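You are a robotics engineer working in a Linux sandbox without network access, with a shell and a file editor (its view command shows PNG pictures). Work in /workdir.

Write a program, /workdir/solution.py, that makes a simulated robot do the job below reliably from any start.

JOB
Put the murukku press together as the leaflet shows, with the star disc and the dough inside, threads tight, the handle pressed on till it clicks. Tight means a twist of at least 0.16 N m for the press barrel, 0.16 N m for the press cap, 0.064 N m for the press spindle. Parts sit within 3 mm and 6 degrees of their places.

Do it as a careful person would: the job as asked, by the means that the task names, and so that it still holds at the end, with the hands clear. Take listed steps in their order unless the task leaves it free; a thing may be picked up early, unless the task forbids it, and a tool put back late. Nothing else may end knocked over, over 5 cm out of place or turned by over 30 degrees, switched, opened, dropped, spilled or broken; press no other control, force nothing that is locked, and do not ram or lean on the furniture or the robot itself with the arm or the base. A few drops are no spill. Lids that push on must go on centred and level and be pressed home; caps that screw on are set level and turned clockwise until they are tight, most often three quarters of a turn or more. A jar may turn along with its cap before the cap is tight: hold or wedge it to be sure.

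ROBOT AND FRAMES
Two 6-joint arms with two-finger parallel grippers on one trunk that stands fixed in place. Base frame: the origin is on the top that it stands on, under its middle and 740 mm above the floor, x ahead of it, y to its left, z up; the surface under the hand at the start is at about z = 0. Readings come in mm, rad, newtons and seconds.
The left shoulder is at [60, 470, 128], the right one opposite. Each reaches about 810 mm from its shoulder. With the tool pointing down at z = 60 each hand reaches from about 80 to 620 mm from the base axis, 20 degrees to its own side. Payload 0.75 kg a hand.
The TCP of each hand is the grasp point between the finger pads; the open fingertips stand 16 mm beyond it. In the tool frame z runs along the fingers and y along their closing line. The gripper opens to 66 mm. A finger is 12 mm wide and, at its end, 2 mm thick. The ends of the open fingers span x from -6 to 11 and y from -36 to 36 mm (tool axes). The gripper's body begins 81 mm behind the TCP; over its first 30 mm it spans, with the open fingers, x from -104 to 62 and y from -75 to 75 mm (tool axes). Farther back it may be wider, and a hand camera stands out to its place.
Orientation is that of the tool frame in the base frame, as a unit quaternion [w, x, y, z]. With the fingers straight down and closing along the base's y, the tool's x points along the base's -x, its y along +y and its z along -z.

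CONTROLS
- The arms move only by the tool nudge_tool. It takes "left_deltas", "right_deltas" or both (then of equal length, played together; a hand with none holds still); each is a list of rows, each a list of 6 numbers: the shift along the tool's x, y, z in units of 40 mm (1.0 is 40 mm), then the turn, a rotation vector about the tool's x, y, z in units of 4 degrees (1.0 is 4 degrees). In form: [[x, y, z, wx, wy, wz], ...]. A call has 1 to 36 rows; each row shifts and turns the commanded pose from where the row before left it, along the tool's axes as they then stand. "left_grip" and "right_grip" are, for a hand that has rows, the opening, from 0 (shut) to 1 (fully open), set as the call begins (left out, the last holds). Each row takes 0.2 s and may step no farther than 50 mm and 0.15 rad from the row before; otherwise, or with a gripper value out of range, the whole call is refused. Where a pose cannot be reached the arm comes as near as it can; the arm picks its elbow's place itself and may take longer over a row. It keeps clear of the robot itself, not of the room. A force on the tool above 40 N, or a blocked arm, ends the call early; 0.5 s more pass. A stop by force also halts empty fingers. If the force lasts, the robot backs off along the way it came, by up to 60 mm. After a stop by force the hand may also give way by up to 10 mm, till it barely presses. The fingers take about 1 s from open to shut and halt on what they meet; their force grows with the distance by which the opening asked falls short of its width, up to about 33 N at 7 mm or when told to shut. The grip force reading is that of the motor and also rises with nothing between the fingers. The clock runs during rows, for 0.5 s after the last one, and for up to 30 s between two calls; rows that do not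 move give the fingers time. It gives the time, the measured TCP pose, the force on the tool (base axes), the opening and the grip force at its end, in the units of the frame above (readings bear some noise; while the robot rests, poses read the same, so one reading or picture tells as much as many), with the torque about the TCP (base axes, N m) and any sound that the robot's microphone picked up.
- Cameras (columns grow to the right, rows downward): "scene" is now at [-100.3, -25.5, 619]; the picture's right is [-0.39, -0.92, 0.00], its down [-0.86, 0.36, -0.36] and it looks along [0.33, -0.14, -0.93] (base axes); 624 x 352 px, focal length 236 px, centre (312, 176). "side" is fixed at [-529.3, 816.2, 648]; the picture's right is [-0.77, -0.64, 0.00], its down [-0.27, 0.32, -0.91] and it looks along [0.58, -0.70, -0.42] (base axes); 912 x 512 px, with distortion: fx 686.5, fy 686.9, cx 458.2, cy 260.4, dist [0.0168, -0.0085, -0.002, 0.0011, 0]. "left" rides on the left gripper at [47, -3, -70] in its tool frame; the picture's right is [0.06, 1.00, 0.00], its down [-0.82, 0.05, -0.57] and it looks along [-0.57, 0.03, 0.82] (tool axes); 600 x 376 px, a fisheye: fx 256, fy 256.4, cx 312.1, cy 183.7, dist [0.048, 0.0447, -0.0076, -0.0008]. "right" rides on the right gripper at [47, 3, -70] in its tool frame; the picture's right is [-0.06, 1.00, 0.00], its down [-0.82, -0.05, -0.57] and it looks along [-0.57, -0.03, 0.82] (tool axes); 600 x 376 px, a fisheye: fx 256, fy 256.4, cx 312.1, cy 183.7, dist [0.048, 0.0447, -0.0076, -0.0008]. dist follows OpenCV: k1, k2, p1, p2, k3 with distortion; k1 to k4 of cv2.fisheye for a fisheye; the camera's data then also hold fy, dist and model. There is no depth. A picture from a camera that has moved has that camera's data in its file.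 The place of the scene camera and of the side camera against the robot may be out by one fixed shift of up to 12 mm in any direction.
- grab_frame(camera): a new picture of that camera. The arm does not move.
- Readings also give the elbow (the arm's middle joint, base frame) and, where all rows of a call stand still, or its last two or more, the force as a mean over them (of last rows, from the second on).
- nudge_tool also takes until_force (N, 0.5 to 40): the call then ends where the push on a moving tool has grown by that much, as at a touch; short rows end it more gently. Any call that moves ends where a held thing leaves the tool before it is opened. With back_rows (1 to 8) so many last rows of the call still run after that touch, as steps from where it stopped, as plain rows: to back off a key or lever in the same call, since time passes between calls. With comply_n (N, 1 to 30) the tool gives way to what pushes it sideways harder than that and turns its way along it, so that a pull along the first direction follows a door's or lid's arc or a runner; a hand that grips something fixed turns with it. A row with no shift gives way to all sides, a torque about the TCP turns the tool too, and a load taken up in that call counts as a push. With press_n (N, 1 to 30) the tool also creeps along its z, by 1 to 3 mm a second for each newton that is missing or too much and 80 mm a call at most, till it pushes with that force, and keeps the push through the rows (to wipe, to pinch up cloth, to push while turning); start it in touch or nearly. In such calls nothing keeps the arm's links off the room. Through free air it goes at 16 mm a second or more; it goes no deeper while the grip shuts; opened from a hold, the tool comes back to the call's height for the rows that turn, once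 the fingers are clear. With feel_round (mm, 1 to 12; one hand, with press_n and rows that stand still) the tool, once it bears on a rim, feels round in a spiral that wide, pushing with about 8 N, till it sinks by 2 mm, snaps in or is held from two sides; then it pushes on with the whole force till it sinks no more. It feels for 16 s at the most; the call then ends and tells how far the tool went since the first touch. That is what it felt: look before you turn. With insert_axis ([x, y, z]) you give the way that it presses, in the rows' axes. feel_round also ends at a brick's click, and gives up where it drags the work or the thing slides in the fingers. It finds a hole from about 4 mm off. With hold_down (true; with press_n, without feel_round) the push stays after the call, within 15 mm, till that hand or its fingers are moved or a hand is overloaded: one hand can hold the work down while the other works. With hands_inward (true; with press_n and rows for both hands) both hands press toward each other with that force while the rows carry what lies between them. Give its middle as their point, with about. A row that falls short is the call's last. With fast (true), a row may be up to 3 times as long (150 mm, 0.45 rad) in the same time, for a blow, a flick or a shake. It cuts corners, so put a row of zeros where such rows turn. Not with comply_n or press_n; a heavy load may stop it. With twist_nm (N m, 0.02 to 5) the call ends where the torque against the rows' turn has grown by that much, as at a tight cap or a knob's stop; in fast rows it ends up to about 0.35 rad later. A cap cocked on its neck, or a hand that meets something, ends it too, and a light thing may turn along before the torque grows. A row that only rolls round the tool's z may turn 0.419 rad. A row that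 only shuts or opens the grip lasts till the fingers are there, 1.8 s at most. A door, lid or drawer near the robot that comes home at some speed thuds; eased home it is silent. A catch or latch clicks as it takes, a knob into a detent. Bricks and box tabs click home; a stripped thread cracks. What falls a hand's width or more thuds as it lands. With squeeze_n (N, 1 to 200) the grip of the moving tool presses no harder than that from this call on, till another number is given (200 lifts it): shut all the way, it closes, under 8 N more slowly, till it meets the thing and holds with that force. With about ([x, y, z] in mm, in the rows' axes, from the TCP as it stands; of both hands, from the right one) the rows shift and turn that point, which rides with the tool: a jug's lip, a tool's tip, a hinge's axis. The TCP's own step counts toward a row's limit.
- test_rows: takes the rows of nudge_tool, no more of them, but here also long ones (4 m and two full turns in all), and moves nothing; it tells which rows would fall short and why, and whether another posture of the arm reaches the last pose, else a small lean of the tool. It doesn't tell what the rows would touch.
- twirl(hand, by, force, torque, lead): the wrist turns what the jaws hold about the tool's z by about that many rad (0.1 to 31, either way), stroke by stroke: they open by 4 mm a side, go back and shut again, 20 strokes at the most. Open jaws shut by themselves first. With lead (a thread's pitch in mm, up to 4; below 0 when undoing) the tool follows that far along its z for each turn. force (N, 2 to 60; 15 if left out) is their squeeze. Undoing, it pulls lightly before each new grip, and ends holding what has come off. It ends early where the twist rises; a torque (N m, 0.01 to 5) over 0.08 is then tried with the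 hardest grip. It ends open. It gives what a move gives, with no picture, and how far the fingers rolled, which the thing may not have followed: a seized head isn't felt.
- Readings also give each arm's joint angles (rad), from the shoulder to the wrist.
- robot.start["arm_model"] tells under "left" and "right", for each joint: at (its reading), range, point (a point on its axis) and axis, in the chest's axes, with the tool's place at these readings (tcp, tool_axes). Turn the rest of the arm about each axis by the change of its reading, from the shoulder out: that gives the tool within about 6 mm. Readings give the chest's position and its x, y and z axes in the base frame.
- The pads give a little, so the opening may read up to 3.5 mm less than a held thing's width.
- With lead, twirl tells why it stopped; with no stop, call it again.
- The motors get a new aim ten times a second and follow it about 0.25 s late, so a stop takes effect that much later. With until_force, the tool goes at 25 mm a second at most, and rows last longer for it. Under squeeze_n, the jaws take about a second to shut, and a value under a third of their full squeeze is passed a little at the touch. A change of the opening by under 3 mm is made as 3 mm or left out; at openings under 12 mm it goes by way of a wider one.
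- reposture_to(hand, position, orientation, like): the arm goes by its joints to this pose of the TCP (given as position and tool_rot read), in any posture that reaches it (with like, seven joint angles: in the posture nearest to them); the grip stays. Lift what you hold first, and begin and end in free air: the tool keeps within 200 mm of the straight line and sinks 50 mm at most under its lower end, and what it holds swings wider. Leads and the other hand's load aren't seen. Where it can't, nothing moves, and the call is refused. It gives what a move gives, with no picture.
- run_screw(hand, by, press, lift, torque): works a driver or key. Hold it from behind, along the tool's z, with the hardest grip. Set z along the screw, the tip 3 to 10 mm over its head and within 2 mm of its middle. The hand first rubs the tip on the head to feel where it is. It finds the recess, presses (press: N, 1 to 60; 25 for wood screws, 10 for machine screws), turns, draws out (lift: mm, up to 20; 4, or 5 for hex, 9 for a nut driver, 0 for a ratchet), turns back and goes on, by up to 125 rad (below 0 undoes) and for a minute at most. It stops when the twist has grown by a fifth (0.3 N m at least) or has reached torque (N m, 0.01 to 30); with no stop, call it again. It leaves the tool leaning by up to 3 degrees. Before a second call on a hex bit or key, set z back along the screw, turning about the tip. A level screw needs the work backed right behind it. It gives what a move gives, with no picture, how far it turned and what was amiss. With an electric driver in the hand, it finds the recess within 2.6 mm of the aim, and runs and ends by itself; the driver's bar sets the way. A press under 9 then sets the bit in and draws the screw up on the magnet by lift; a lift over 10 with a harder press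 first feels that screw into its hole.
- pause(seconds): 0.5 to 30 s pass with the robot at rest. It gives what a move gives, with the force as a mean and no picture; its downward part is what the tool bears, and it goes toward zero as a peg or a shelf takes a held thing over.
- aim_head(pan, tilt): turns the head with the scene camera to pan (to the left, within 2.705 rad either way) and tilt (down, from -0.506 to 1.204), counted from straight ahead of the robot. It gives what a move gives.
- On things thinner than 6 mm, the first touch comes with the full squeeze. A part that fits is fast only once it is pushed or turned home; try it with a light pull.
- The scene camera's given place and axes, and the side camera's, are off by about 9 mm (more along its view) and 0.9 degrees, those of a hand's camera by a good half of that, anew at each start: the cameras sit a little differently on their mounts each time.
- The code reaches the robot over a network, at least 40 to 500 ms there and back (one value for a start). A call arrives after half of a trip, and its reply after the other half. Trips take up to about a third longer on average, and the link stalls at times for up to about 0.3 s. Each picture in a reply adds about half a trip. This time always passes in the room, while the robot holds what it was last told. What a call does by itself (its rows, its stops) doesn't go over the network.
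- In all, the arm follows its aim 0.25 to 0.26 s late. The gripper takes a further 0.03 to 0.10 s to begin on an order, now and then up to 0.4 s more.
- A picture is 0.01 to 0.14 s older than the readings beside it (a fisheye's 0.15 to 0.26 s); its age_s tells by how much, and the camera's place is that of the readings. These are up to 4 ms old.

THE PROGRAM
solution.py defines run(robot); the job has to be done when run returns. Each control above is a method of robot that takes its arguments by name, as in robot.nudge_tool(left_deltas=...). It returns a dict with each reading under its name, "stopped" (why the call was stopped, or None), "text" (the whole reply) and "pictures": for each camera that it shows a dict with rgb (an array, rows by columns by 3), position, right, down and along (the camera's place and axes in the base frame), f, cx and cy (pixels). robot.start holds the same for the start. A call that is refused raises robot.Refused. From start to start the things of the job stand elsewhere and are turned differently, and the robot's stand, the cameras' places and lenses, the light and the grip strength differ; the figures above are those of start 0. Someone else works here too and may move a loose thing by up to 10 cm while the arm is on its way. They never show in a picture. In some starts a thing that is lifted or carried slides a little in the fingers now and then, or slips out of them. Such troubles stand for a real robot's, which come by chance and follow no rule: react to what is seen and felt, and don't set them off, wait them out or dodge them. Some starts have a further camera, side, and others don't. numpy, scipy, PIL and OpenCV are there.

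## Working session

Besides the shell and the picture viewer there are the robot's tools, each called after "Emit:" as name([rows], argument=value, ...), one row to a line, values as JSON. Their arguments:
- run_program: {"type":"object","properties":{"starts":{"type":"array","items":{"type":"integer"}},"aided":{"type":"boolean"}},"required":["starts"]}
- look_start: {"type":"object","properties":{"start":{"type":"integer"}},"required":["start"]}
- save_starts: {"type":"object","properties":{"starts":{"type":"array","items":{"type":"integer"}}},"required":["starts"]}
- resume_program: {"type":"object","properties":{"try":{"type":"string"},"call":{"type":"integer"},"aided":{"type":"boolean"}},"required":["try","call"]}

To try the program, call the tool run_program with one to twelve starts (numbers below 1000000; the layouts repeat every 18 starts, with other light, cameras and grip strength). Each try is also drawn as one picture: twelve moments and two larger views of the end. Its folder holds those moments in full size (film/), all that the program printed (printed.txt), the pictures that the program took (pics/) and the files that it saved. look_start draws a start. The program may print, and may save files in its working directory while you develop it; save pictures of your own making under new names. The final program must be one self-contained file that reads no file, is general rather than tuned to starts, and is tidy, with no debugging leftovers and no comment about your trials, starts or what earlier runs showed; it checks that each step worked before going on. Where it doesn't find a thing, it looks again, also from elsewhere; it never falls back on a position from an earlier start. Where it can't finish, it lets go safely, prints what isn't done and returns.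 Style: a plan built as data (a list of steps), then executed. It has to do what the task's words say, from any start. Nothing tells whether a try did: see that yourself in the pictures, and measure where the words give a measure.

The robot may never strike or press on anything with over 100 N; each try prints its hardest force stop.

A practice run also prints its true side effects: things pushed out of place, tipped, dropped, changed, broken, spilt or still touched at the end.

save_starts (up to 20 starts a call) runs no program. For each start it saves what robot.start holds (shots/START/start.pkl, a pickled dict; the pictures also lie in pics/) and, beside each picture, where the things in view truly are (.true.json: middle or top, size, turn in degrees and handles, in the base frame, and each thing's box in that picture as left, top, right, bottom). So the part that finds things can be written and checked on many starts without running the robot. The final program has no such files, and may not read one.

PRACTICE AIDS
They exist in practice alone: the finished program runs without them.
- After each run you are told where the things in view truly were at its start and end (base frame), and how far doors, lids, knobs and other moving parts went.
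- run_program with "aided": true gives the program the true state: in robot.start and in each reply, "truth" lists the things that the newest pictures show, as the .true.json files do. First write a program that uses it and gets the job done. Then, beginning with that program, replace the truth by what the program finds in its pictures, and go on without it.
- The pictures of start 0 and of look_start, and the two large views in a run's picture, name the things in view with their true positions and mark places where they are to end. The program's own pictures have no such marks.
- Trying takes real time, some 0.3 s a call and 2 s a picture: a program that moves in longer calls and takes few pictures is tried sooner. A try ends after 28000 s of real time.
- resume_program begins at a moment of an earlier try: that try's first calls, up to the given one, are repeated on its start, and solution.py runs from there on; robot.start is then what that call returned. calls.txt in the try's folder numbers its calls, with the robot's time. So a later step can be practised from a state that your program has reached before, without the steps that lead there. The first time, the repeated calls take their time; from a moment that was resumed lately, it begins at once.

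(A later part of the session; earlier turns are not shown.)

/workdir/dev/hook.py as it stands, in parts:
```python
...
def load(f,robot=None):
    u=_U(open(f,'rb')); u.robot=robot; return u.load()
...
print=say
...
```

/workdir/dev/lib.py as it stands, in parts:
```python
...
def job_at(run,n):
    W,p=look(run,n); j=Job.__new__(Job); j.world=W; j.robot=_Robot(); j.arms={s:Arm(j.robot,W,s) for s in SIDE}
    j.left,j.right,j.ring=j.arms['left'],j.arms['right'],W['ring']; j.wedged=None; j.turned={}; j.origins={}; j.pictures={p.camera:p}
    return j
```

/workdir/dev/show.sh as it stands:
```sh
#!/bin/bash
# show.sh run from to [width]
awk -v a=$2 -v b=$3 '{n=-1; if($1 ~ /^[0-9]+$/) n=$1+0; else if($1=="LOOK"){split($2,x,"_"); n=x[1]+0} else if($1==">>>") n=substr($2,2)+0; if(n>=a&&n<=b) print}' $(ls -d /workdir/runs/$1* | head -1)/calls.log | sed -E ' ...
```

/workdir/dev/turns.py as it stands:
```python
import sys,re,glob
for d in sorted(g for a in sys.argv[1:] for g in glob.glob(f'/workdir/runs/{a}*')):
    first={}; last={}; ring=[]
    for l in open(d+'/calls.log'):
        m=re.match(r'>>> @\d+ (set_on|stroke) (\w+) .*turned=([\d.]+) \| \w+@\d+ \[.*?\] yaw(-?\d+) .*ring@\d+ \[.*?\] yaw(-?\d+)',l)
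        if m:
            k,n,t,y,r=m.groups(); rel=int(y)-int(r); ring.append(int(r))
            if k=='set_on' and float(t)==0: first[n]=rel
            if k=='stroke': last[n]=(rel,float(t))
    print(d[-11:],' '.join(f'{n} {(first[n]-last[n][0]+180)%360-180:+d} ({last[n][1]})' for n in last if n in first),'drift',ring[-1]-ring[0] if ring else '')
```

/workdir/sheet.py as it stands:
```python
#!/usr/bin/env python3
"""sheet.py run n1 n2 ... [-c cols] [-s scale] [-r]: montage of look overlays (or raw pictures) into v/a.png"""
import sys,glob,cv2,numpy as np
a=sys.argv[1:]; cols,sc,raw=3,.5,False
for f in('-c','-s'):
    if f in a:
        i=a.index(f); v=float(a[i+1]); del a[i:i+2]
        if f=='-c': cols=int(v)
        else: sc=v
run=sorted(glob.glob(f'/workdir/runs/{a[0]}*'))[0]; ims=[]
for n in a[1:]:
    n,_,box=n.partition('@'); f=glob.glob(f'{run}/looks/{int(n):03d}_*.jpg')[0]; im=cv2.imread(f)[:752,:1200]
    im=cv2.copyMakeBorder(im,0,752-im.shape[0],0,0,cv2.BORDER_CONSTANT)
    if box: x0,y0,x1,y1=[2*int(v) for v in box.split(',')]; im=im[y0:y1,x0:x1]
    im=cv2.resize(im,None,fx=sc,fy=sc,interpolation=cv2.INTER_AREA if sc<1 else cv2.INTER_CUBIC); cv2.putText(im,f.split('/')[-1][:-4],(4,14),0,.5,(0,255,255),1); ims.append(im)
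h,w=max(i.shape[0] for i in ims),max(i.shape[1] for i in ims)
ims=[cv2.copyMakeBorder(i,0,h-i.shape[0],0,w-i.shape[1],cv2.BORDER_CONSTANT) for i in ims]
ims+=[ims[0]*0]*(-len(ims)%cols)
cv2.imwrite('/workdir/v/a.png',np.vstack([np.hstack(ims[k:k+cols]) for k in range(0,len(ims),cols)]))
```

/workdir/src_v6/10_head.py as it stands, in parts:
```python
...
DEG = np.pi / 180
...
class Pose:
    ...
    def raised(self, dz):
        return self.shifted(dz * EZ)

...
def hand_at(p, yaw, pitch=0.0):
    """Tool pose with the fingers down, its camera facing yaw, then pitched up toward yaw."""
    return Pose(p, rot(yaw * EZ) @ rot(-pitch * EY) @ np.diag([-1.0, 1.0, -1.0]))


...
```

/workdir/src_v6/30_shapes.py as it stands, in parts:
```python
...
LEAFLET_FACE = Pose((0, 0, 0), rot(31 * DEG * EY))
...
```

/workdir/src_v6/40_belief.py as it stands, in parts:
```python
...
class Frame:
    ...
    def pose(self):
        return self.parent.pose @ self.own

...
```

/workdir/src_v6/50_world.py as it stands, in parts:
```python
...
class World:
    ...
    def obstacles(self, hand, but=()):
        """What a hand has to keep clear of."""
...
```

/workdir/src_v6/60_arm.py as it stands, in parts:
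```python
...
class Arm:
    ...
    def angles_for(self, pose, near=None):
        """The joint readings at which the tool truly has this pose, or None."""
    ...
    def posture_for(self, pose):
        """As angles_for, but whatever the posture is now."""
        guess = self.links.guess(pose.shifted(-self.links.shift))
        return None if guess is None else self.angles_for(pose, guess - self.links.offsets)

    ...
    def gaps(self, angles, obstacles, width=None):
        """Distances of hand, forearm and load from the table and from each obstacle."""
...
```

```bash
cd /workdir && python3 dev/turns.py 042; cat runs/042_start61/calls.log | cut -c1-220 | head -12; dev/show.sh 042_start45 234 262 220; ls runs/042_start61/pics | head
```

```text
042_start45 barrel -8 (12.62) drift -8
042_start46 barrel -6 (12.68) cap +5 (12.95) spindle +15 (19.21) drift -23
042_start47 barrel -7 (12.67) cap +7 (12.77) spindle -1 (18.93) drift -20
042_start48 barrel -8 (12.72) cap -7 (12.53) spindle -1 (18.94) drift -16
042_start49 barrel -5 (12.6) cap -5 (12.55) spindle +0 (18.87) drift -17
042_start50 barrel +0 (12.99) cap -6 (12.57) spindle +15 (19.07) drift -30
042_start51 barrel -7 (12.74) cap -8 (12.58) spindle -1 (19.03) drift -27
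042_start52 barrel -6 (12.58) cap -5 (12.59) spindle +0 (18.9) drift -9
042_start53 barrel -6 (12.58) cap -7 (12.53) spindle +1 (18.84) drift -15
042_start61  drift 
>>> @0 STEP find the parts t=0 cpu=1
   LOOK 000_scene d=3.2/0.5 discH:1.00 spinH:1.00MOVED[-2,5,0][0,0,0] ring:1.00[6.9,-8.8,-0.0] cap:0.80[5.0,-13.3,-0.0] barr:0.61[5.5,-7.8,-0.5] hand:0.96[6.9,-11.1,0.0] pist:0.86[5.6,-11.4,-0.5] disc:1.00[4.2,-9.1,-0.5]
1 nudge {left: 22} t=12.1 p=[151.2,268.2,232.5] f=[0.7,-0.6,0.1] t=[0.03,0.01,-0.03] w=66.0 g=0.1 
   LOOK 002_left d=5.8/1.7 spinH:1.00MOVED[-4,5,0][0,0,0] sauc:1.00MOVED[-4,7,0][0,0,0] ring:0.95[3.3,-4.0,0.0]MOVED[-4,5,0][0,0,0] doug:0.78[0.6,-0.7,0.0]MOVED[-3,6,0][0,0,0] disc:0.92[0.7,-4.6,-0.5]MOVED[-4,5,0][0,0,0]
>>> @2 find the parts: no clear way for the right hand to [ 150. -270.  230.]
   LOOK 002_scene d=1.0/0.1 discH:1.00 spinH:1.00 ring:1.00[3.3,-3.6,0.0] cap:0.84[2.0,-7.8,-0.0] barr:0.58[1.5,-2.9,-0.5] hand:0.96[3.5,-5.2,-0.0] pist:0.87[2.3,-6.2,-0.5] disc:1.00[0.7,-4.2,-0.6] sauc:1.00 doug:0.89[0.
   LOOK 003_left d=0.4/0.0 spinH:1.00 sauc:1.00 doug:0.81[0.6,-0.2,0.0] disc:0.92[0.1,-4.1,-0.6] ring:0.92[2.7,-3.5,-0.0] spin:0.86[3.2,-4.9,-0.9] discH:0.59 hand:1.00[3.1,-4.9,-0.1]
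>>> @3 find the parts: no clear way for the right hand to [ 200. -330.  230.]
   LOOK 003_scene d=0.6/0.1 discH:1.00 spinH:1.00 ring:1.00[2.7,-3.3,-0.0] cap:0.84[1.4,-7.2,-0.0] barr:0.55[1.1,-2.7,-0.5] hand:0.96[2.9,-4.6,-0.1] pist:0.87[1.8,-5.8,-0.5] disc:1.00[0.0,-3.9,-0.6] sauc:1.00 doug:0.89[0
   LOOK 004_left d=0.2/0.0 spinH:1.00 sauc:1.00 doug:0.83[0.4,0.2,0.0] disc:0.92[-0.3,-3.7,-0.6] ring:0.92[2.3,-3.1,-0.0] spin:0.86[2.8,-4.5,-1.0] discH:0.59 hand:1.00[2.7,-4.4,-0.1]
>>> @4 find the parts: no clear way for the right hand to [ 150. -270.  230.]
   LOOK 004_scene d=0.4/0.0 discH:1.00 spinH:1.00 ring:1.00[2.3,-3.0,-0.0] cap:0.84[1.2,-6.8,-0.0] barr:0.55[0.8,-2.4,-0.5] hand:0.94[2.6,-4.2,-0.1] pist:0.87[1.5,-5.4,-0.5] disc:1.00[-0.3,-3.5,-0.6] sauc:1.00 doug:0.89[
234 {right: 1, right_grip: 0.0, sq: 25} t=538.8 p=[-12.0,-217.5,37.2] f=[0.8,0.2,1.7] w=12.6 g=23.8 
235 {right: 2} t=540.0 p=[-12.0,-217.5,37.2] f=[1.2,-0.1,1.7] w=12.6 g=23.5 
236 {right: 14} t=543.6 p=[-12.0,-219.5,96.1] f=[-0.2,-0.4,-1.3] w=12.6 g=23.1 
  L237_right d=0.1/0.1 pist:0.81[-0.2,-1.7,-0.5]
>>> @237 pick_up piston est[-202.5   69.2   58.3] t0.1 y-76 turned=0.00 | pist@237 [-9, -220] yaw-92 z59 t1 ring@237 [108, -41] yaw-104 z0 t0
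>>> @237 fetch piston est[-202.5   69.2   58.3] t0.1 y-76 turned=0.00 | pist@237 [-9, -220] yaw-92 z59 t1 ring@237 [108, -41] yaw-104 z0 t0
  L238_scene d=0.1/0.0 hand:0.93[-0.3,-2.4,-0.4] barr:0.88[0.4,-1.8,-0.3] spin:0.91[0.0,-2.6,-0.6] ring:0.92[0.5,-2.0,0.2]
239 {right: 20} t=551.0 p=[105.9,-16.2,170.7] f=[-0.4,-3.2,-1.9] w=12.6 g=23.2 
  L240_right d=0.7/0.1 barr:0.91[0.4,-2.0,-0.3] pist:0.78[0.9,-2.1,-0.5]MOVED[0,0,9][0,0,0]
241 {right: 7} t=554.0 p=[105.4,-33.8,168.5] f=[0.0,0.6,-0.6] w=0.0 g=9.8 stopped in row 4 (right hand): the held thing left the tool; the commanded pose is now the measured one
>>> @241 put the piston onto the dough: the piston slipped out of the right hand
242 {right: 1, right_grip: 1.0, sq: 200} t=555.9 p=[105.3,-34.5,168.5] f=[0.3,-1.6,-0.9] w=65.5 g=0.0 
243 {right: 2} t=557.1 p=[105.3,-34.5,168.5] f=[-0.1,-1.0,0.2] w=65.5 g=0.0 
244 {right: 6} t=559.2 p=[105.9,-13.4,164.4] f=[-1.3,-2.6,-1.3] w=65.5 g=0.1 
  L245_right d=1.1/0.1 barr:0.68[0.6,23.4,-0.2] MISS pist(m1.27,c1.0,f0.30) ring(m0.64,c0.4)
246 {right: 21} t=565.6 p=[128.6,-9.2,160.1] f=[-0.6,-0.8,-1.4] w=65.5 g=0.1 
  L247_right d=0.9/0.1 pist:0.36[0.9,-1.0,-34.3] barr:0.75[4.0,17.5,-0.1] hand:0.87[-0.2,-2.3,-0.4] MISS ring(m0.74,c0.4)
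  L248_scene d=0.1/0.0 cap:0.73[-0.4,-1.8,-0.4] hand:0.93[-0.2,-2.3,-0.4] barr:0.58[-1.9,-0.1,-0.1] ring:0.57[-1.8,-0.3,0.2]MOVED[-6,-18,0][0,0,4] MISS pist(m0.59,c0.8)!
249 {right: 6} t=571.0 p=[127.3,-27.9,156.7] f=[1.0,3.1,0.7] w=65.5 g=0.1 
  L250_right d=0.2/0.1 hand:0.85[-0.2,-2.3,-0.4] MISS ring(m0.68,c0.4)! barr(m0.30,c1.0)! pist(m1.25,c1.0,f0.22)!
251 {right: 21} t=577.4 p=[102.0,-16.0,161.3] f=[-0.5,-1.3,-0.5] w=65.5 g=0.1 
  L252_right d=0.1/0.1 MISS barr(m0.91,c1.0,f0.27)! pist(m1.26,c1.0,f0.24)! ring(m0.67,c0.4)!
>>> @252 put the piston onto the dough: the piston does not sit in its place
  L253_scene d=0.1/0.0 cap:0.73[-0.5,-1.8,-0.4] hand:0.90[-0.3,-2.1,-0.4] ring:1.00[2.1,-3.2,0.2]MOVED[4,-3,0][0,0,-6]
254 {right: 11} t=583.2 p=[120.2,-18.6,159.3] f=[0.6,0.0,-0.4] w=65.5 g=0.1 
  L255_right d=0.3/0.1 MISS barr(m0.97,c1.0,f0.27)! pist(m1.28,c1.0,f0.26)! ring(m0.66,c0.4)!
256 {right: 14} t=588.2 p=[130.9,-33.7,157.7] f=[-1.1,-0.6,-0.2] w=65.5 g=0.1 
  L257_right d=0.3/0.1 hand:0.90[-0.1,-2.2,-0.4] MISS barr(m0.45,c1.0)! pist(m1.24,c1.0,f0.29)! ring(m0.59,c0.3)!
>>> @257 put the piston onto the dough: the piston does not sit in its place
  L258_scene d=0.1/0.0 cap:0.71[-0.5,-1.9,-0.4] hand:0.91[-0.2,-2.2,-0.4] ring:0.88[1.1,-2.1,0.2] spin:0.73[0.1,-2.5,-0.6] MISS barr(m0.73,c0.8)! pist(m0.86,c0.7,f0.31)!
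259 {right: 11} t=594.5 p=[122.3,-22.9,159.5] f=[-0.8,0.3,-1.1] w=65.5 g=0.2 
  L260_right d=0.5/0.4 spin:0.86[0.1,-2.6,-0.6] MISS barr(m0.41,c1.0)! pist(m1.28,c1.0,f0.29)! ring(m0.68,c0.4)!
261 {right: 23} t=601.4 p=[90.2,-22.0,157.6] f=[-0.5,-1.3,-1.1] w=65.5 g=0.1 
  L262_right d=0.4/0.2 MISS barr(m0.71,c1.0)! pist(m1.27,c1.0,f0.24)! ring(m0.65,c0.3)!
>>> @262 put the piston onto the dough: the piston does not sit in its place
000_left.json
000_left.png
000_right.json
000_right.png
000_scene.json
000_scene.png
000_side.json
000_side.png
003_left.json
003_left.png
```

View /workdir/runs/042_start61/looks/000_scene.jpg

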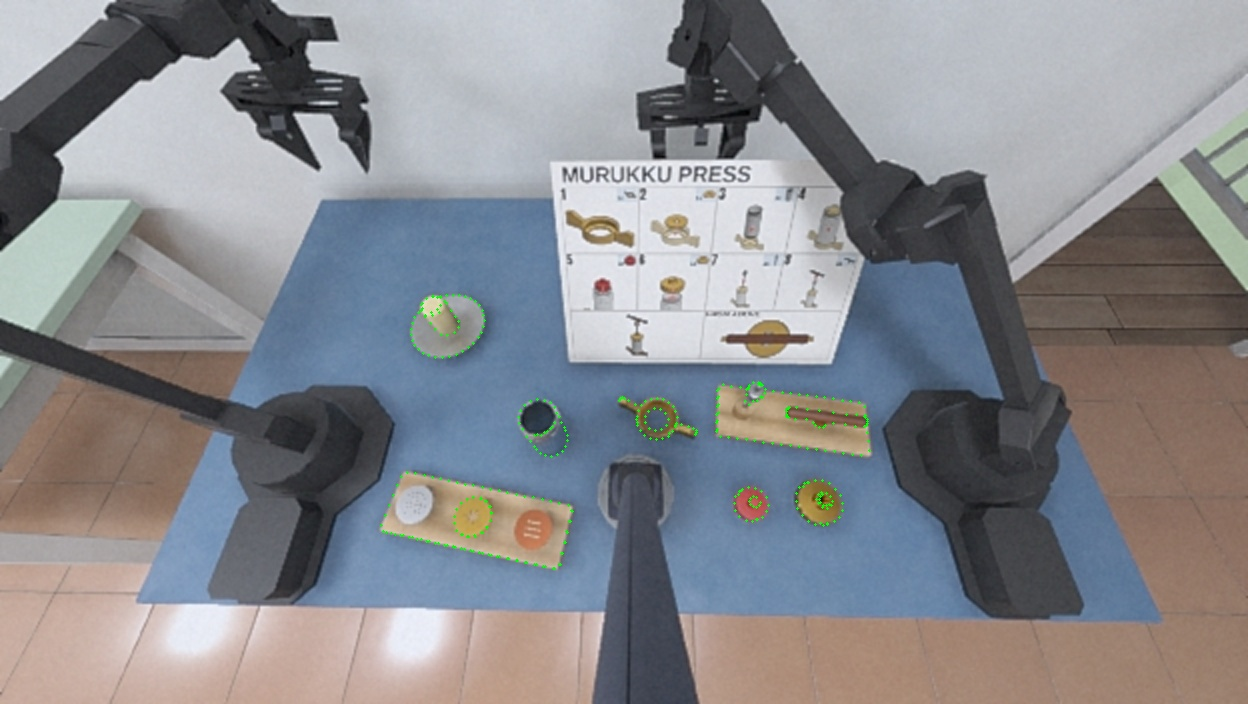

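```bash
cd /workdir && ls shots | sort -n | tr '\n' ' '; cat > /tmp/t.py <<'EOF'
import sys; sys.path.insert(0,'dev')
from lib import *
for f in sorted(glob.glob('shots/*/start.pkl'),key=lambda f:int(f.split('/')[1])):
    s=pickle.load(open(f,'rb')); print(f.split('/')[1],s['left_position'],s['right_position'],end=' ;')
job=job_at('042_start61',2); arm=job.right; W=job.world
print(); print(arm.hand.pose.p, W['leaflet'].pose.p, W['leaflet'].pose@LEAFLET_FACE@(0,0,310))
ob=W.obstacles(arm.hand)
for rise in (0,25,55,90,130,180):
    a=arm.angles_for(arm.hand.pose.raised(rise)); print(rise,a,None if a is None else arm.gaps(a,ob).min())
for p in ((150,-270,230),(200,-330,230)):
  for rise in (0,25,55,90,130,180):
    a=arm.posture_for(hand_at(p,70*DEG).raised(rise)); print(p,rise,a,None if a is None else arm.gaps(a,ob).min())
EOF
OMP_NUM_THREADS=1 python3 /tmp/t.py
```

```text
0 1 2 3 4 5 6 7 8 9 10 11 12 13 14 15 16 17 0 [364.7, 203.6, 209.6] [318.3, -150.5, 210.3] ;1 [338.8, 98.1, 209.5] [332.3, -115.1, 246.6] ;2 [344.5, 72.4, 208.9] [374.7, -181.0, 210.4] ;3 [380.9, 170.7, 209.6] [263.8, -115.9, 271.4] ;4 [325.2, 137.6, 254.1] [272.7, -92.2, 257.7] ;5 [307.6, 284.9, 334.6] [286.1, -27.6, 255.5] ;6 [390.5, 389.4, 257.1] [285.6, -3.9, 208.0] ;7 [398.8, 316.2, 210.7] [284.0, -46.5, 208.9] ;8 [337.7, 246.8, 259.6] [346.1, -54.1, 208.7] ;9 [306.1, 178.2, 267.4] [346.0, -59.3, 208.7] ;10 [286.2, 407.0, 332.0] [394.5, -470.0, 202.1] ;11 [328.7, 127.7, 210.2] [306.3, -176.7, 276.6] ;12 [367.0, 331.7, 282.6] [287.0, 1.7, 207.9] ;13 [345.5, 464.3, 253.0] [394.2, -469.8, 202.0] ;14 [326.8, 441.3, 234.6] [394.1, -470.3, 201.8] ;15 [312.0, 484.3, 236.3] [394.6, -469.6, 201.9] ;16 [296.2, 194.4, 261.4] [341.2, -80.6, 209.2] ;17 [394.7, 442.3, 288.0] [394.2, -469.6, 201.8] ;
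[409.6 -72.  210.5] [ 215.2 -117.3   -0. ] [ 374.9 -117.3  265.7]
0 [0.8 0.8 0.4 0.  2.  0.8] 9.222119921238686
25 None None
55 None None
90 None None
130 None None
180 None None
(150, -270, 230) 0 [ 1.1 -0.5  2.  -0.   1.6 -0.1] 40.0
(150, -270, 230) 25 [ 1.1 -0.5  1.9 -0.   1.7 -0.1] 40.0
(150, -270, 230) 55 [ 1.1 -0.4  1.8 -0.   1.8 -0.1] 40.0
(150, -270, 230) 90 [ 1.1 -0.4  1.7 -0.   1.9 -0.1] 40.0
(150, -270, 230) 130 [ 1.1 -0.4  1.5 -0.   2.  -0.1] 40.0
(150, -270, 230) 180 None None
(200, -330, 230) 0 [ 0.8 -0.5  2.1 -0.   1.6 -0.4] 40.0
(200, -330, 230) 25 [ 0.8 -0.5  2.  -0.   1.7 -0.4] 40.0
(200, -330, 230) 55 [ 0.8 -0.5  1.9 -0.   1.8 -0.4] 40.0
(200, -330, 230) 90 [ 0.8 -0.5  1.7 -0.   1.9 -0.4] 40.0
(200, -330, 230) 130 [ 0.8 -0.4  1.5 -0.   2.  -0.4] 40.0
(200, -330, 230) 180 None None
```

```bash
cd /workdir && python3 sheet.py 042_start45 240 245 247 248 -c 2 -s 0.55; ls v
```

```text
a.png
b.png
c.png
leaf.png
scenes0.png
scenes1.png
scenes2.png
sides.png
```

View /workdir/v/a.png

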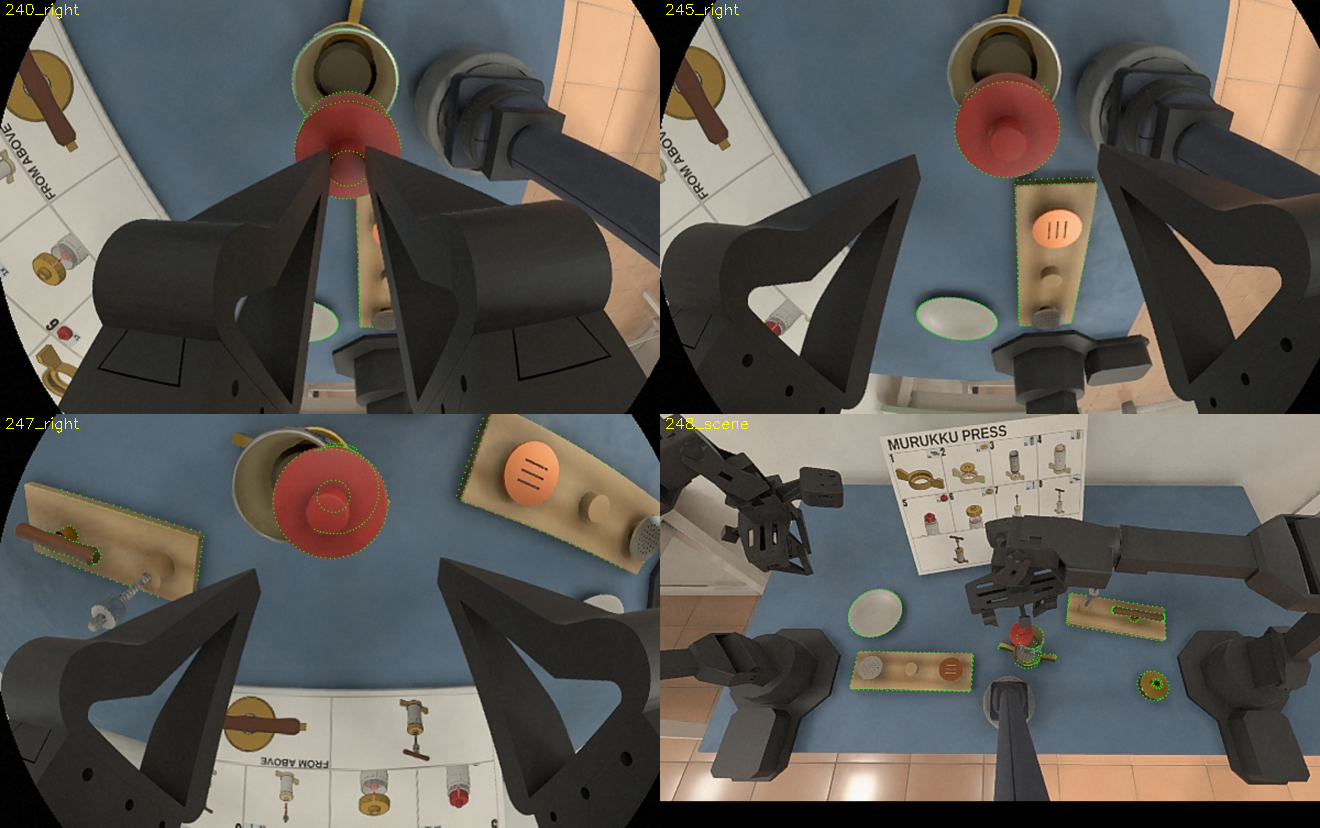

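Emit:
save_starts(starts=[61,79,97,115,133,151,169,187,100,101,102,103,104,105,106,107,108,109,110,111])

```text
shots/61: start.pkl, pics/000_scene.true.json, pics/000_right.true.json, pics/000_left.true.json, pics/000_side.true.json
shots/79: start.pkl, pics/000_scene.true.json, pics/000_right.true.json, pics/000_left.true.json, pics/000_side.true.json
shots/97: start.pkl, pics/000_scene.true.json, pics/000_right.true.json, pics/000_left.true.json, pics/000_side.true.json
shots/115: start.pkl, pics/000_scene.true.json, pics/000_right.true.json, pics/000_left.true.json, pics/000_side.true.json
shots/133: start.pkl, pics/000_scene.true.json, pics/000_right.true.json, pics/000_left.true.json, pics/000_side.true.json
shots/151: start.pkl, pics/000_scene.true.json, pics/000_right.true.json, pics/000_left.true.json, pics/000_side.true.json
shots/169: start.pkl, pics/000_scene.true.json, pics/000_right.true.json, pics/000_left.true.json, pics/000_side.true.json
shots/187: start.pkl, pics/000_scene.true.json, pics/000_right.true.json, pics/000_left.true.json, pics/000_side.true.json
shots/100: start.pkl, pics/000_scene.true.json, pics/000_right.true.json, pics/000_left.true.json, pics/000_side.true.json
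shots/101: start.pkl, pics/000_scene.true.json, pics/000_right.true.json, pics/000_left.true.json, pics/000_side.true.json
shots/102: start.pkl, pics/000_scene.true.json, pics/000_right.true.json, pics/000_left.true.json, pics/000_side.true.json
shots/103: start.pkl, pics/000_scene.true.json, pics/000_right.true.json, pics/000_left.true.json, pics/000_side.true.json
shots/104: start.pkl, pics/000_scene.true.json, pics/000_right.true.json, pics/000_left.true.json, pics/000_side.true.json
shots/105: start.pkl, pics/000_scene.true.json, pics/000_right.true.json, pics/000_left.true.json, pics/000_side.true.json
shots/106: start.pkl, pics/000_scene.true.json, pics/000_right.true.json, pics/000_left.true.json, pics/000_side.true.json
shots/107: start.pkl, pics/000_scene.true.json, pics/000_right.true.json, pics/000_left.true.json, pics/000_side.true.json
shots/108: start.pkl, pics/000_scene.true.json, pics/000_right.true.json, pics/000_left.true.json, pics/000_side.true.json
shots/109: start.pkl, pics/000_scene.true.json, pics/000_right.true.json, pics/000_left.true.json, pics/000_side.true.json
shots/110: start.pkl, pics/000_scene.true.json, pics/000_right.true.json, pics/000_left.true.json, pics/000_side.true.json
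shots/111: start.pkl, pics/000_scene.true.json, pics/000_right.true.json, pics/000_left.true.json, pics/000_side.true.json
```

Emit:
save_starts(starts=[112,113,114,116,117,118,119,120,121,122,123,124,125,126,127,128,129,130,131,132])

```text
shots/112: start.pkl, pics/000_scene.true.json, pics/000_right.true.json, pics/000_left.true.json, pics/000_side.true.json
shots/113: start.pkl, pics/000_scene.true.json, pics/000_right.true.json, pics/000_left.true.json, pics/000_side.true.json
shots/114: start.pkl, pics/000_scene.true.json, pics/000_right.true.json, pics/000_left.true.json, pics/000_side.true.json
shots/116: start.pkl, pics/000_scene.true.json, pics/000_right.true.json, pics/000_left.true.json, pics/000_side.true.json
shots/117: start.pkl, pics/000_scene.true.json, pics/000_right.true.json, pics/000_left.true.json, pics/000_side.true.json
shots/118: start.pkl, pics/000_scene.true.json, pics/000_right.true.json, pics/000_left.true.json, pics/000_side.true.json
shots/119: start.pkl, pics/000_scene.true.json, pics/000_right.true.json, pics/000_left.true.json, pics/000_side.true.json
shots/120: start.pkl, pics/000_scene.true.json, pics/000_right.true.json, pics/000_left.true.json, pics/000_side.true.json
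shots/121: start.pkl, pics/000_scene.true.json, pics/000_right.true.json, pics/000_left.true.json, pics/000_side.true.json
shots/122: start.pkl, pics/000_scene.true.json, pics/000_right.true.json, pics/000_left.true.json, pics/000_side.true.json
shots/123: start.pkl, pics/000_scene.true.json, pics/000_right.true.json, pics/000_left.true.json, pics/000_side.true.json
shots/124: start.pkl, pics/000_scene.true.json, pics/000_right.true.json, pics/000_left.true.json, pics/000_side.true.json
shots/125: start.pkl, pics/000_scene.true.json, pics/000_right.true.json, pics/000_left.true.json, pics/000_side.true.json
shots/126: start.pkl, pics/000_scene.true.json, pics/000_right.true.json, pics/000_left.true.json, pics/000_side.true.json
shots/127: start.pkl, pics/000_scene.true.json, pics/000_right.true.json, pics/000_left.true.json, pics/000_side.true.json
shots/128: start.pkl, pics/000_scene.true.json, pics/000_right.true.json, pics/000_left.true.json, pics/000_side.true.json
shots/129: start.pkl, pics/000_scene.true.json, pics/000_right.true.json, pics/000_left.true.json, pics/000_side.true.json
shots/130: start.pkl, pics/000_scene.true.json, pics/000_right.true.json, pics/000_left.true.json, pics/000_side.true.json
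shots/131: start.pkl, pics/000_scene.true.json, pics/000_right.true.json, pics/000_left.true.json, pics/000_side.true.json
shots/132: start.pkl, pics/000_scene.true.json, pics/000_right.true.json, pics/000_left.true.json, pics/000_side.true.json
```

Emit:
save_starts(starts=[134,135,136,137,138,139,140,141,142,143,144,145,146,147,148,149,150,205,223,241])

```text
shots/134: start.pkl, pics/000_scene.true.json, pics/000_right.true.json, pics/000_left.true.json, pics/000_side.true.json
shots/135: start.pkl, pics/000_scene.true.json, pics/000_right.true.json, pics/000_left.true.json, pics/000_side.true.json
shots/136: start.pkl, pics/000_scene.true.json, pics/000_right.true.json, pics/000_left.true.json, pics/000_side.true.json
shots/137: start.pkl, pics/000_scene.true.json, pics/000_right.true.json, pics/000_left.true.json, pics/000_side.true.json
shots/138: start.pkl, pics/000_scene.true.json, pics/000_right.true.json, pics/000_left.true.json, pics/000_side.true.json
shots/139: start.pkl, pics/000_scene.true.json, pics/000_right.true.json, pics/000_left.true.json, pics/000_side.true.json
shots/140: start.pkl, pics/000_scene.true.json, pics/000_right.true.json, pics/000_left.true.json, pics/000_side.true.json
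shots/141: start.pkl, pics/000_scene.true.json, pics/000_right.true.json, pics/000_left.true.json, pics/000_side.true.json
shots/142: start.pkl, pics/000_scene.true.json, pics/000_right.true.json, pics/000_left.true.json, pics/000_side.true.json
shots/143: start.pkl, pics/000_scene.true.json, pics/000_right.true.json, pics/000_left.true.json, pics/000_side.true.json
shots/144: start.pkl, pics/000_scene.true.json, pics/000_right.true.json, pics/000_left.true.json, pics/000_side.true.json
shots/145: start.pkl, pics/000_scene.true.json, pics/000_right.true.json, pics/000_left.true.json, pics/000_side.true.json
shots/146: start.pkl, pics/000_scene.true.json, pics/000_right.true.json, pics/000_left.true.json, pics/000_side.true.json
shots/147: start.pkl, pics/000_scene.true.json, pics/000_right.true.json, pics/000_left.true.json, pics/000_side.true.json
shots/148: start.pkl, pics/000_scene.true.json, pics/000_right.true.json, pics/000_left.true.json, pics/000_side.true.json
shots/149: start.pkl, pics/000_scene.true.json, pics/000_right.true.json, pics/000_left.true.json, pics/000_side.true.json
shots/150: start.pkl, pics/000_scene.true.json, pics/000_right.true.json, pics/000_left.true.json, pics/000_side.true.json
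shots/205: start.pkl, pics/000_scene.true.json, pics/000_right.true.json, pics/000_left.true.json, pics/000_side.true.json
shots/223: start.pkl, pics/000_scene.true.json, pics/000_right.true.json, pics/000_left.true.json, pics/000_side.true.json
shots/241: start.pkl, pics/000_scene.true.json, pics/000_right.true.json, pics/000_left.true.json, pics/000_side.true.json
```

```bash
cd /workdir && wc -l src/*.py && cat src/10_head.py src/20_picture.py
```

```text
   181 src/10_head.py
   163 src/20_picture.py
   270 src/30_shapes.py
   225 src/40_belief.py
   416 src/50_world.py
   284 src/60_arm.py
   925 src/70_job.py
  2464 total
"""Assemble the murukku press: ring, star disc, barrel, dough, piston, cap, spindle, handle.

The joint readings are some degrees off, so one filter estimates the arms' errors, the cameras'
mounts and the poses of all things from the outlines that the pictures show. The job itself is
the list PLAN at the end of this file. Units are mm, rad and N; z points up.
"""
import contextlib
import functools
import itertools
import types
import typing

import cv2
import numpy as np
from scipy.linalg import block_diag
from scipy.optimize import linprog
from scipy.spatial.transform import Rotation

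DEG = np.pi / 180
EX, EY, EZ = np.eye(3)
SIDE = {"left": 1, "right": -1}


class Failed(Exception):
    """A step did not work out."""


# ---------------------------------------------------------------------------------------------
# Geometry
# ---------------------------------------------------------------------------------------------

def rot(vector):
    return cv2.Rodrigues(np.array(vector, float).reshape(3, 1))[0]


def rotvec(matrix):
    return Rotation.from_matrix(matrix).as_rotvec()


def norm(v):
    return np.linalg.norm(v, axis=-1)


def unit(v):
    return v / (norm(v)[..., None] + 1e-12)


def wrap(angle, period=2 * np.pi):
    return (angle + period / 2) % period - period / 2


def heading(angle):
    return np.array([np.cos(angle), np.sin(angle), 0.0])


def ramp(x, zero, one):
    return np.clip((x - zero) / (one - zero), 0, 1)


def twists(point, axes=np.eye(3)):
    """Twists (velocity at the origin, turn) of shifts along axes and turns about them at point."""
    return np.block([[axes, np.cross(point, axes.T).T], [np.zeros((3, 3)), axes]])


class Pose:
    def __init__(self, p=(0, 0, 0), R=np.eye(3)):
        self.p, self.R = np.array(p, float), R

    def __matmul__(self, other):
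        if isinstance(other, Pose):
            return Pose(self.p + self.R @ other.p, self.R @ other.R)
        return np.asarray(other) @ self.R.T + self.p

    def local(self, points):
        return (points - self.p) @ self.R

    def inv(self):
        return Pose(-self.p @ self.R, self.R.T)

    def shifted(self, shift):
        return Pose(self.p + shift, self.R)

    def raised(self, dz):
        return self.shifted(dz * EZ)

    def moved(self, step):
        return Pose(self.p + step[:3], rot(step[3:]) @ self.R)

    def step_to(self, other):
        return np.r_[other.p - self.p, rotvec(other.R @ self.R.T)]

    @property
    def yaw(self):
        return np.arctan2(-self.R[0, 1], self.R[1, 1])

    @property
    def tilt(self):
        return np.arccos(np.clip(self.R[2, 2], -1, 1))


def lattice(xs, ys, zs):
    return np.stack(np.meshgrid(xs, ys, zs, indexing="ij"), -1).reshape(-1, 3).astype(float)


def circle(radius, z, count=20):
    angle = (np.arange(count) + 0.3) * 2 * np.pi / count
    return np.c_[radius * np.cos(angle), radius * np.sin(angle), np.full(count, z)]


def spaced(low, high, pitch):
    return np.linspace(low, high, int(np.ceil((high - low) / pitch)) + 1)


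def upright(p, yaw=0.0):
    return Pose(p, rot(yaw * EZ))


def hand_at(p, yaw, pitch=0.0):
    """Tool pose with the fingers down, its camera facing yaw, then pitched up toward yaw."""
    return Pose(p, rot(yaw * EZ) @ rot(-pitch * EY) @ np.diag([-1.0, 1.0, -1.0]))


def drawn_back(tool, distance):
    return tool @ Pose((0, 0, -distance))


def levelled(pose):
    """The tool pose nearest to this one that has both fingertips at one height."""
    fingers = pose.R[:, 2]
    return hand_at(pose.p, pose.yaw, np.arctan2(fingers @ heading(pose.yaw), -fingers[2]))


class Tube:
    """Solid of revolution about the z axis of frame."""

    def __init__(self, inner, outer, low, high, frame=Pose()):
        self.inner, self.outer, self.low, self.high, self.frame = inner, outer, low, high, frame
        self.top = frame.p[2] + high

    def cuts(self, a, b, skin=0.3):
        """Which of the segments a-b pass through the solid."""
        a = self.frame.local(a)
        d = self.frame.local(b) - a
        dz = np.where(abs(d[:, 2]) < 1e-9, 1e-9, d[:, 2])
        ends = (self.low + skin - a[:, 2]) / dz, (self.high - skin - a[:, 2]) / dz
        t0, t1 = np.maximum(np.minimum(*ends), 0), np.minimum(np.maximum(*ends), 1)
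        near = np.clip(-(a[:, :2] * d[:, :2]).sum(1) / ((d[:, :2] ** 2).sum(1) + 1e-9), t0, t1)
        r0, r1, least = (norm(a[:, :2] + d[:, :2] * t[:, None]) for t in (t0, t1, near))
        in_wall = np.maximum(r0, r1) > self.inner + skin if self.inner else True
        return (t1 > t0) & (least < self.outer - skin) & in_wall

    def distance(self, points):
        p = self.frame.local(points)
        out = np.c_[norm(p[:, :2]) - self.outer, np.maximum(self.low - p[:, 2], p[:, 2] - self.high)]
        return norm(np.maximum(out, 0)) + np.minimum(out.max(1), 0)

    def surface(self):
        count = max(6, int(self.outer / 2))
        return self.frame @ np.vstack([circle(self.outer, z, count) for z in spaced(self.low, self.high, 16)])


class Box:
    def __init__(self, low, high, frame=Pose()):
        self.low, self.high, self.frame = np.array(low, float), np.array(high, float), frame
        self.top = frame.p[2] + high[2]

    def cuts(self, a, b, skin=0.3):
        a = self.frame.local(a)
        d = self.frame.local(b) - a
        d = np.where(abs(d) < 1e-9, 1e-9, d)
        ends = (self.low + skin - a) / d, (self.high - skin - a) / d
        return np.minimum(np.maximum(*ends).min(1), 1) > np.maximum(np.minimum(*ends).max(1), 0)

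    def distance(self, points):
        p = self.frame.local(points)
        out = np.maximum(self.low - p, p - self.high)
        return norm(np.maximum(out, 0)) + np.minimum(out.max(1), 0)

    def surface(self):
        points = lattice(*[spaced(low, high, 18) for low, high in zip(self.low, self.high)])
        return self.frame @ points[((points == self.low) | (points == self.high)).any(1)]
# ---------------------------------------------------------------------------------------------
# Pictures
# ---------------------------------------------------------------------------------------------

def band(x, a, b, c, d):
    return ramp(x, a, b) * ramp(x, d, c)


# How well a pixel fits a material, from log(R/G), log(B/G) and log(G), each less the table's.
MATERIALS = {
    "table": lambda a, b, g: band(a, -0.2, -0.1, 0.1, 0.2) * ramp(b, -0.22, -0.1) * ramp(g, -1.0, -0.6),
    "brass": lambda a, b, g: band(a, 0.05, 0.15, 0.68, 0.82) * ramp(b, -0.5, -0.72),
    "yellow": lambda a, b, g: band(a, 0.05, 0.15, 0.65, 0.78) * ramp(b, -0.65, -0.85),
    "red": lambda a, b, g: ramp(a, 0.6, 0.85) * ramp(b, -0.62, -0.45),
    "orange": lambda a, b, g: band(a, 0.5, 0.65, 1.0, 1.15) * ramp(b, -0.4, -0.55),
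    "brown": lambda a, b, g: band(a, 0.5, 0.62, 1.05, 1.25) * ramp(g, 0.1, -0.15) * ramp(b, -0.9, -0.7),
    "wood": lambda a, b, g: band(a, 0.25, 0.35, 0.58, 0.7) * band(b, -0.9, -0.75, -0.4, -0.28),
    "dough": lambda a, b, g: band(a, 0.1, 0.2, 0.43, 0.53) * band(b, -0.8, -0.66, -0.42, -0.3),
    "grey": lambda a, b, g: (band(a, 0.06, 0.15, 0.32, 0.42) * band(b, -0.48, -0.36, -0.12, -0.04)
                             * ramp(g, -0.6, -0.25)),
    "steel": lambda a, b, g: band(a, 0.07, 0.13, 0.32, 0.4) * band(b, -0.42, -0.34, -0.11, -0.05) * ramp(g, -1.2, -0.8),
    "white": lambda a, b, g: band(a, 0.06, 0.15, 0.34, 0.42) * ramp(b, -0.45, -0.36) * ramp(g, 0.2, 0.4),
    "dark": lambda a, b, g: ramp(g, -0.3, -0.8) * ramp(a, 0.5, 0.35),
    "lit": lambda a, b, g: ramp(g, -0.75, -0.35),
    "bright": lambda a, b, g: ramp(g, -0.1, 0.3),
    "cool": lambda a, b, g: ramp(b, -0.5, -0.35) * ramp(a, 0.5, 0.38),
}


class Picture:
    """One camera frame: its lens, its colours and its edges. Points are in the camera's axes."""

    def __init__(self, camera, data, table_colour=None):
        self.camera, self.rgb = camera, data["rgb"]
        self.height, self.width = self.rgb.shape[:2]
        self.lens = np.array(data["dist"]) if data.get("model") == "fisheye" else None
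        self.focal = np.array([data["f"], data.get("fy", data["f"])])
        self.centre = np.array([data["cx"], data["cy"]])
        axes = np.stack([data["right"], data["down"], data["along"]], 1)
        self.given = Pose(data["position"], Rotation.from_matrix(axes).as_matrix())
        image = self.rgb.astype(np.float32)
        r, g, b = np.moveaxis(cv2.GaussianBlur(image, (0, 0), 0.7), 2, 0)
        self.tones = np.dstack([(r + g + b) / 3, r - b, g - (r + b) / 2])
        colour = np.dstack([np.log((r + 4) / (g + 4)), np.log((b + 4) / (g + 4)), np.log(g + 4)])
        downward = self.given.R[2, 2] < -0.55 or table_colour is None
        self.table_colour = self._table_colour(colour, table_colour) if downward else table_colour
        self.colour = colour - self.table_colour
        self.maps = {}
        self.usable = np.zeros((self.height, self.width), np.uint8)
        self.usable[3:-3, 3:-3] = 1
        if self.lens is not None:
            rows, columns = np.indices(self.usable.shape)
            self.usable[np.hypot(columns - self.centre[0], rows - self.centre[1]) > 285] = 0

    @staticmethod
    def _table_colour(colour, earlier):
        """The table top is the bluest large surface; it serves as the white balance."""
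        pixels = colour[::3, ::3].reshape(-1, 3)
        pixels = pixels[pixels[:, 2] > 3.8]
        blueness = pixels[:, 1] - pixels[:, 0]
        level = np.percentile(blueness, 95) if len(pixels) else 0
        if level < 0.12:
            return np.float32([-0.19, 0.15, 4.6]) if earlier is None else earlier
        return np.median(pixels[abs(blueness - level + 0.03) < 0.08], axis=0)

    def material(self, name):
        """How well each pixel fits one of the materials in "a|b", or none of those in "~a|b"."""
        if name.startswith("~"):
            return 1 - self.material(name[1:])
        if name not in self.maps:
            channels = np.moveaxis(self.colour, 2, 0)
            fits = [MATERIALS[m](*channels) for m in name.split("|")]
            self.maps[name] = np.max(fits, axis=0).astype(np.float32)
        return self.maps[name]

    def over_table(self, pixels):
        top = cv2.morphologyEx((self.material("table") > 0.7).astype(np.uint8), cv2.MORPH_OPEN, np.ones((7, 7)))
        if top.any():
            cv2.fillConvexPoly(top, cv2.convexHull(cv2.findNonZero(top)), 1)
        return self.sample(top & self.usable, pixels, cv2.INTER_NEAREST) > 0

    def grain(self, blur):
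        """The direction of the edges, as cosine and sine of twice the normal's angle."""
        if blur not in self.maps:
            dy, dx = np.gradient(self.tones, axis=(0, 1))
            grain = np.dstack([(dx * dx - dy * dy).sum(2), (2 * dx * dy).sum(2)])
            grain = cv2.GaussianBlur(grain / (norm(grain)[..., None] + 25), (0, 0), blur)
            self.maps[blur] = grain * max(1, blur / 2)
        return self.maps[blur]

    def _bend(self, angle):
        k, square = self.lens, angle * angle
        return angle * (1 + square * (k[0] + square * (k[1] + square * (k[2] + square * k[3]))))

    def project(self, X):
        if self.lens is None:
            scale = 1 / np.maximum(X[..., 2], 1e-3)
        else:
            off = np.hypot(X[..., 0], X[..., 1]) + 1e-9
            angle = np.arctan2(off, X[..., 2])
            scale = (self._bend(np.minimum(angle, 1.4)) + np.maximum(angle - 1.4, 0)) / off
        return self.centre + self.focal * X[..., :2] * scale[..., None]

    def ray(self, pixels):
        x = (np.asarray(pixels, float) - self.centre) / self.focal
        if self.lens is None:
            return unit(np.concatenate([x, np.ones_like(x[..., :1])], -1))
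        angles = np.linspace(0, 1.4, 400)
        angle = np.interp(norm(x), self._bend(angles), angles)[..., None]
        return np.concatenate([unit(x) * np.sin(angle), np.cos(angle)], -1)

    @staticmethod
    def sample(image, pixels, how=cv2.INTER_LINEAR):
        count = pixels.size // 2
        sheet = np.zeros((count // 256 + 1, 256, 2), np.float32)
        sheet.reshape(-1, 2)[:count] = np.clip(pixels, -9, 9999).reshape(-1, 2)
        values = cv2.remap(image, sheet, None, how).reshape(-1, *image.shape[2:])
        return values[:count].reshape(pixels.shape[:-1] + image.shape[2:])

    def shows(self, pixels):
        return self.sample(self.usable, pixels, cv2.INTER_NEAREST) > 0

    def blank(self, outline):
        """Leave out what lies within a closed outline."""
        mask = np.zeros_like(self.usable)
        cv2.fillPoly(mask, [np.round(np.clip(self.project(outline), -3000, 3000)).astype(np.int32)], 1)
        self.usable[cv2.dilate(mask, np.ones((7, 7), np.uint8)) > 0] = 0

    def groove(self, view, radius, z):
        """How clearly a line runs round a cylinder, whose pose is view, at about a height."""
        x, y, _ = view.inv().p
        angles, heights = np.meshgrid(np.arctan2(y, x) + np.linspace(-0.9, 0.9, 25), spaced(z - 5, z + 5, 0.5))
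        pixels = self.project(view @ np.dstack([radius * np.cos(angles), radius * np.sin(angles), heights]))
        light = self.sample(self.colour, pixels)[..., 2]
        return (abs(light[6:] + light[:-6] - 2 * light[3:-3]) * self.shows(pixels).all(0)).mean(1).max()

    def across(self, X, T):
        """Pixels of the points X, and the tangents T and outward normals as they show there."""
        at = self.project(X)
        along = unit(self.project(X + 0.05 * T) - at)
        return at, along, np.stack([-along[..., 1], along[..., 0]], -1)

    def edges(self, X, T, reach):
        """Seek an edge across each outline point; give its plane through the lens and a weight."""
        at, along, out = self.across(X, T)
        steps = np.arange(-reach - 1, reach + 1.01, 0.5)
        grid = (at[:, None, None] + out[:, None, None] * steps[:, None, None]
                + along[:, None, None] * np.array([[-1.0], [0.0], [1.0]]))
        tones = self.sample(self.tones, grid).mean(2)
        slope, steps = norm(tones[:, 2:] - tones[:, :-2]), steps[1:-1]
        middle = slope[:, 1:-1]
        peaks = (middle >= slope[:, 2:]) & (middle > slope[:, :-2])
        merit = peaks * np.sqrt(middle) * np.exp(-(steps[1:-1] / reach) ** 2)
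        i, k = np.arange(len(X)), merit.argmax(1) + 1
        before, top, after = slope[i, k - 1], slope[i, k], slope[i, k + 1]
        offset = steps[k] + np.clip(0.25 * (before - after) / np.minimum(before - 2 * top + after, -1e-6),
                                    -0.5, 0.5)
        edge = at + out * offset[:, None]
        ray = self.ray(edge)
        planes = unit(np.cross(ray, self.ray(edge + 0.5 * along)))
        return planes, ramp(top, 2, 9) * (merit.max(1) > 0)
```

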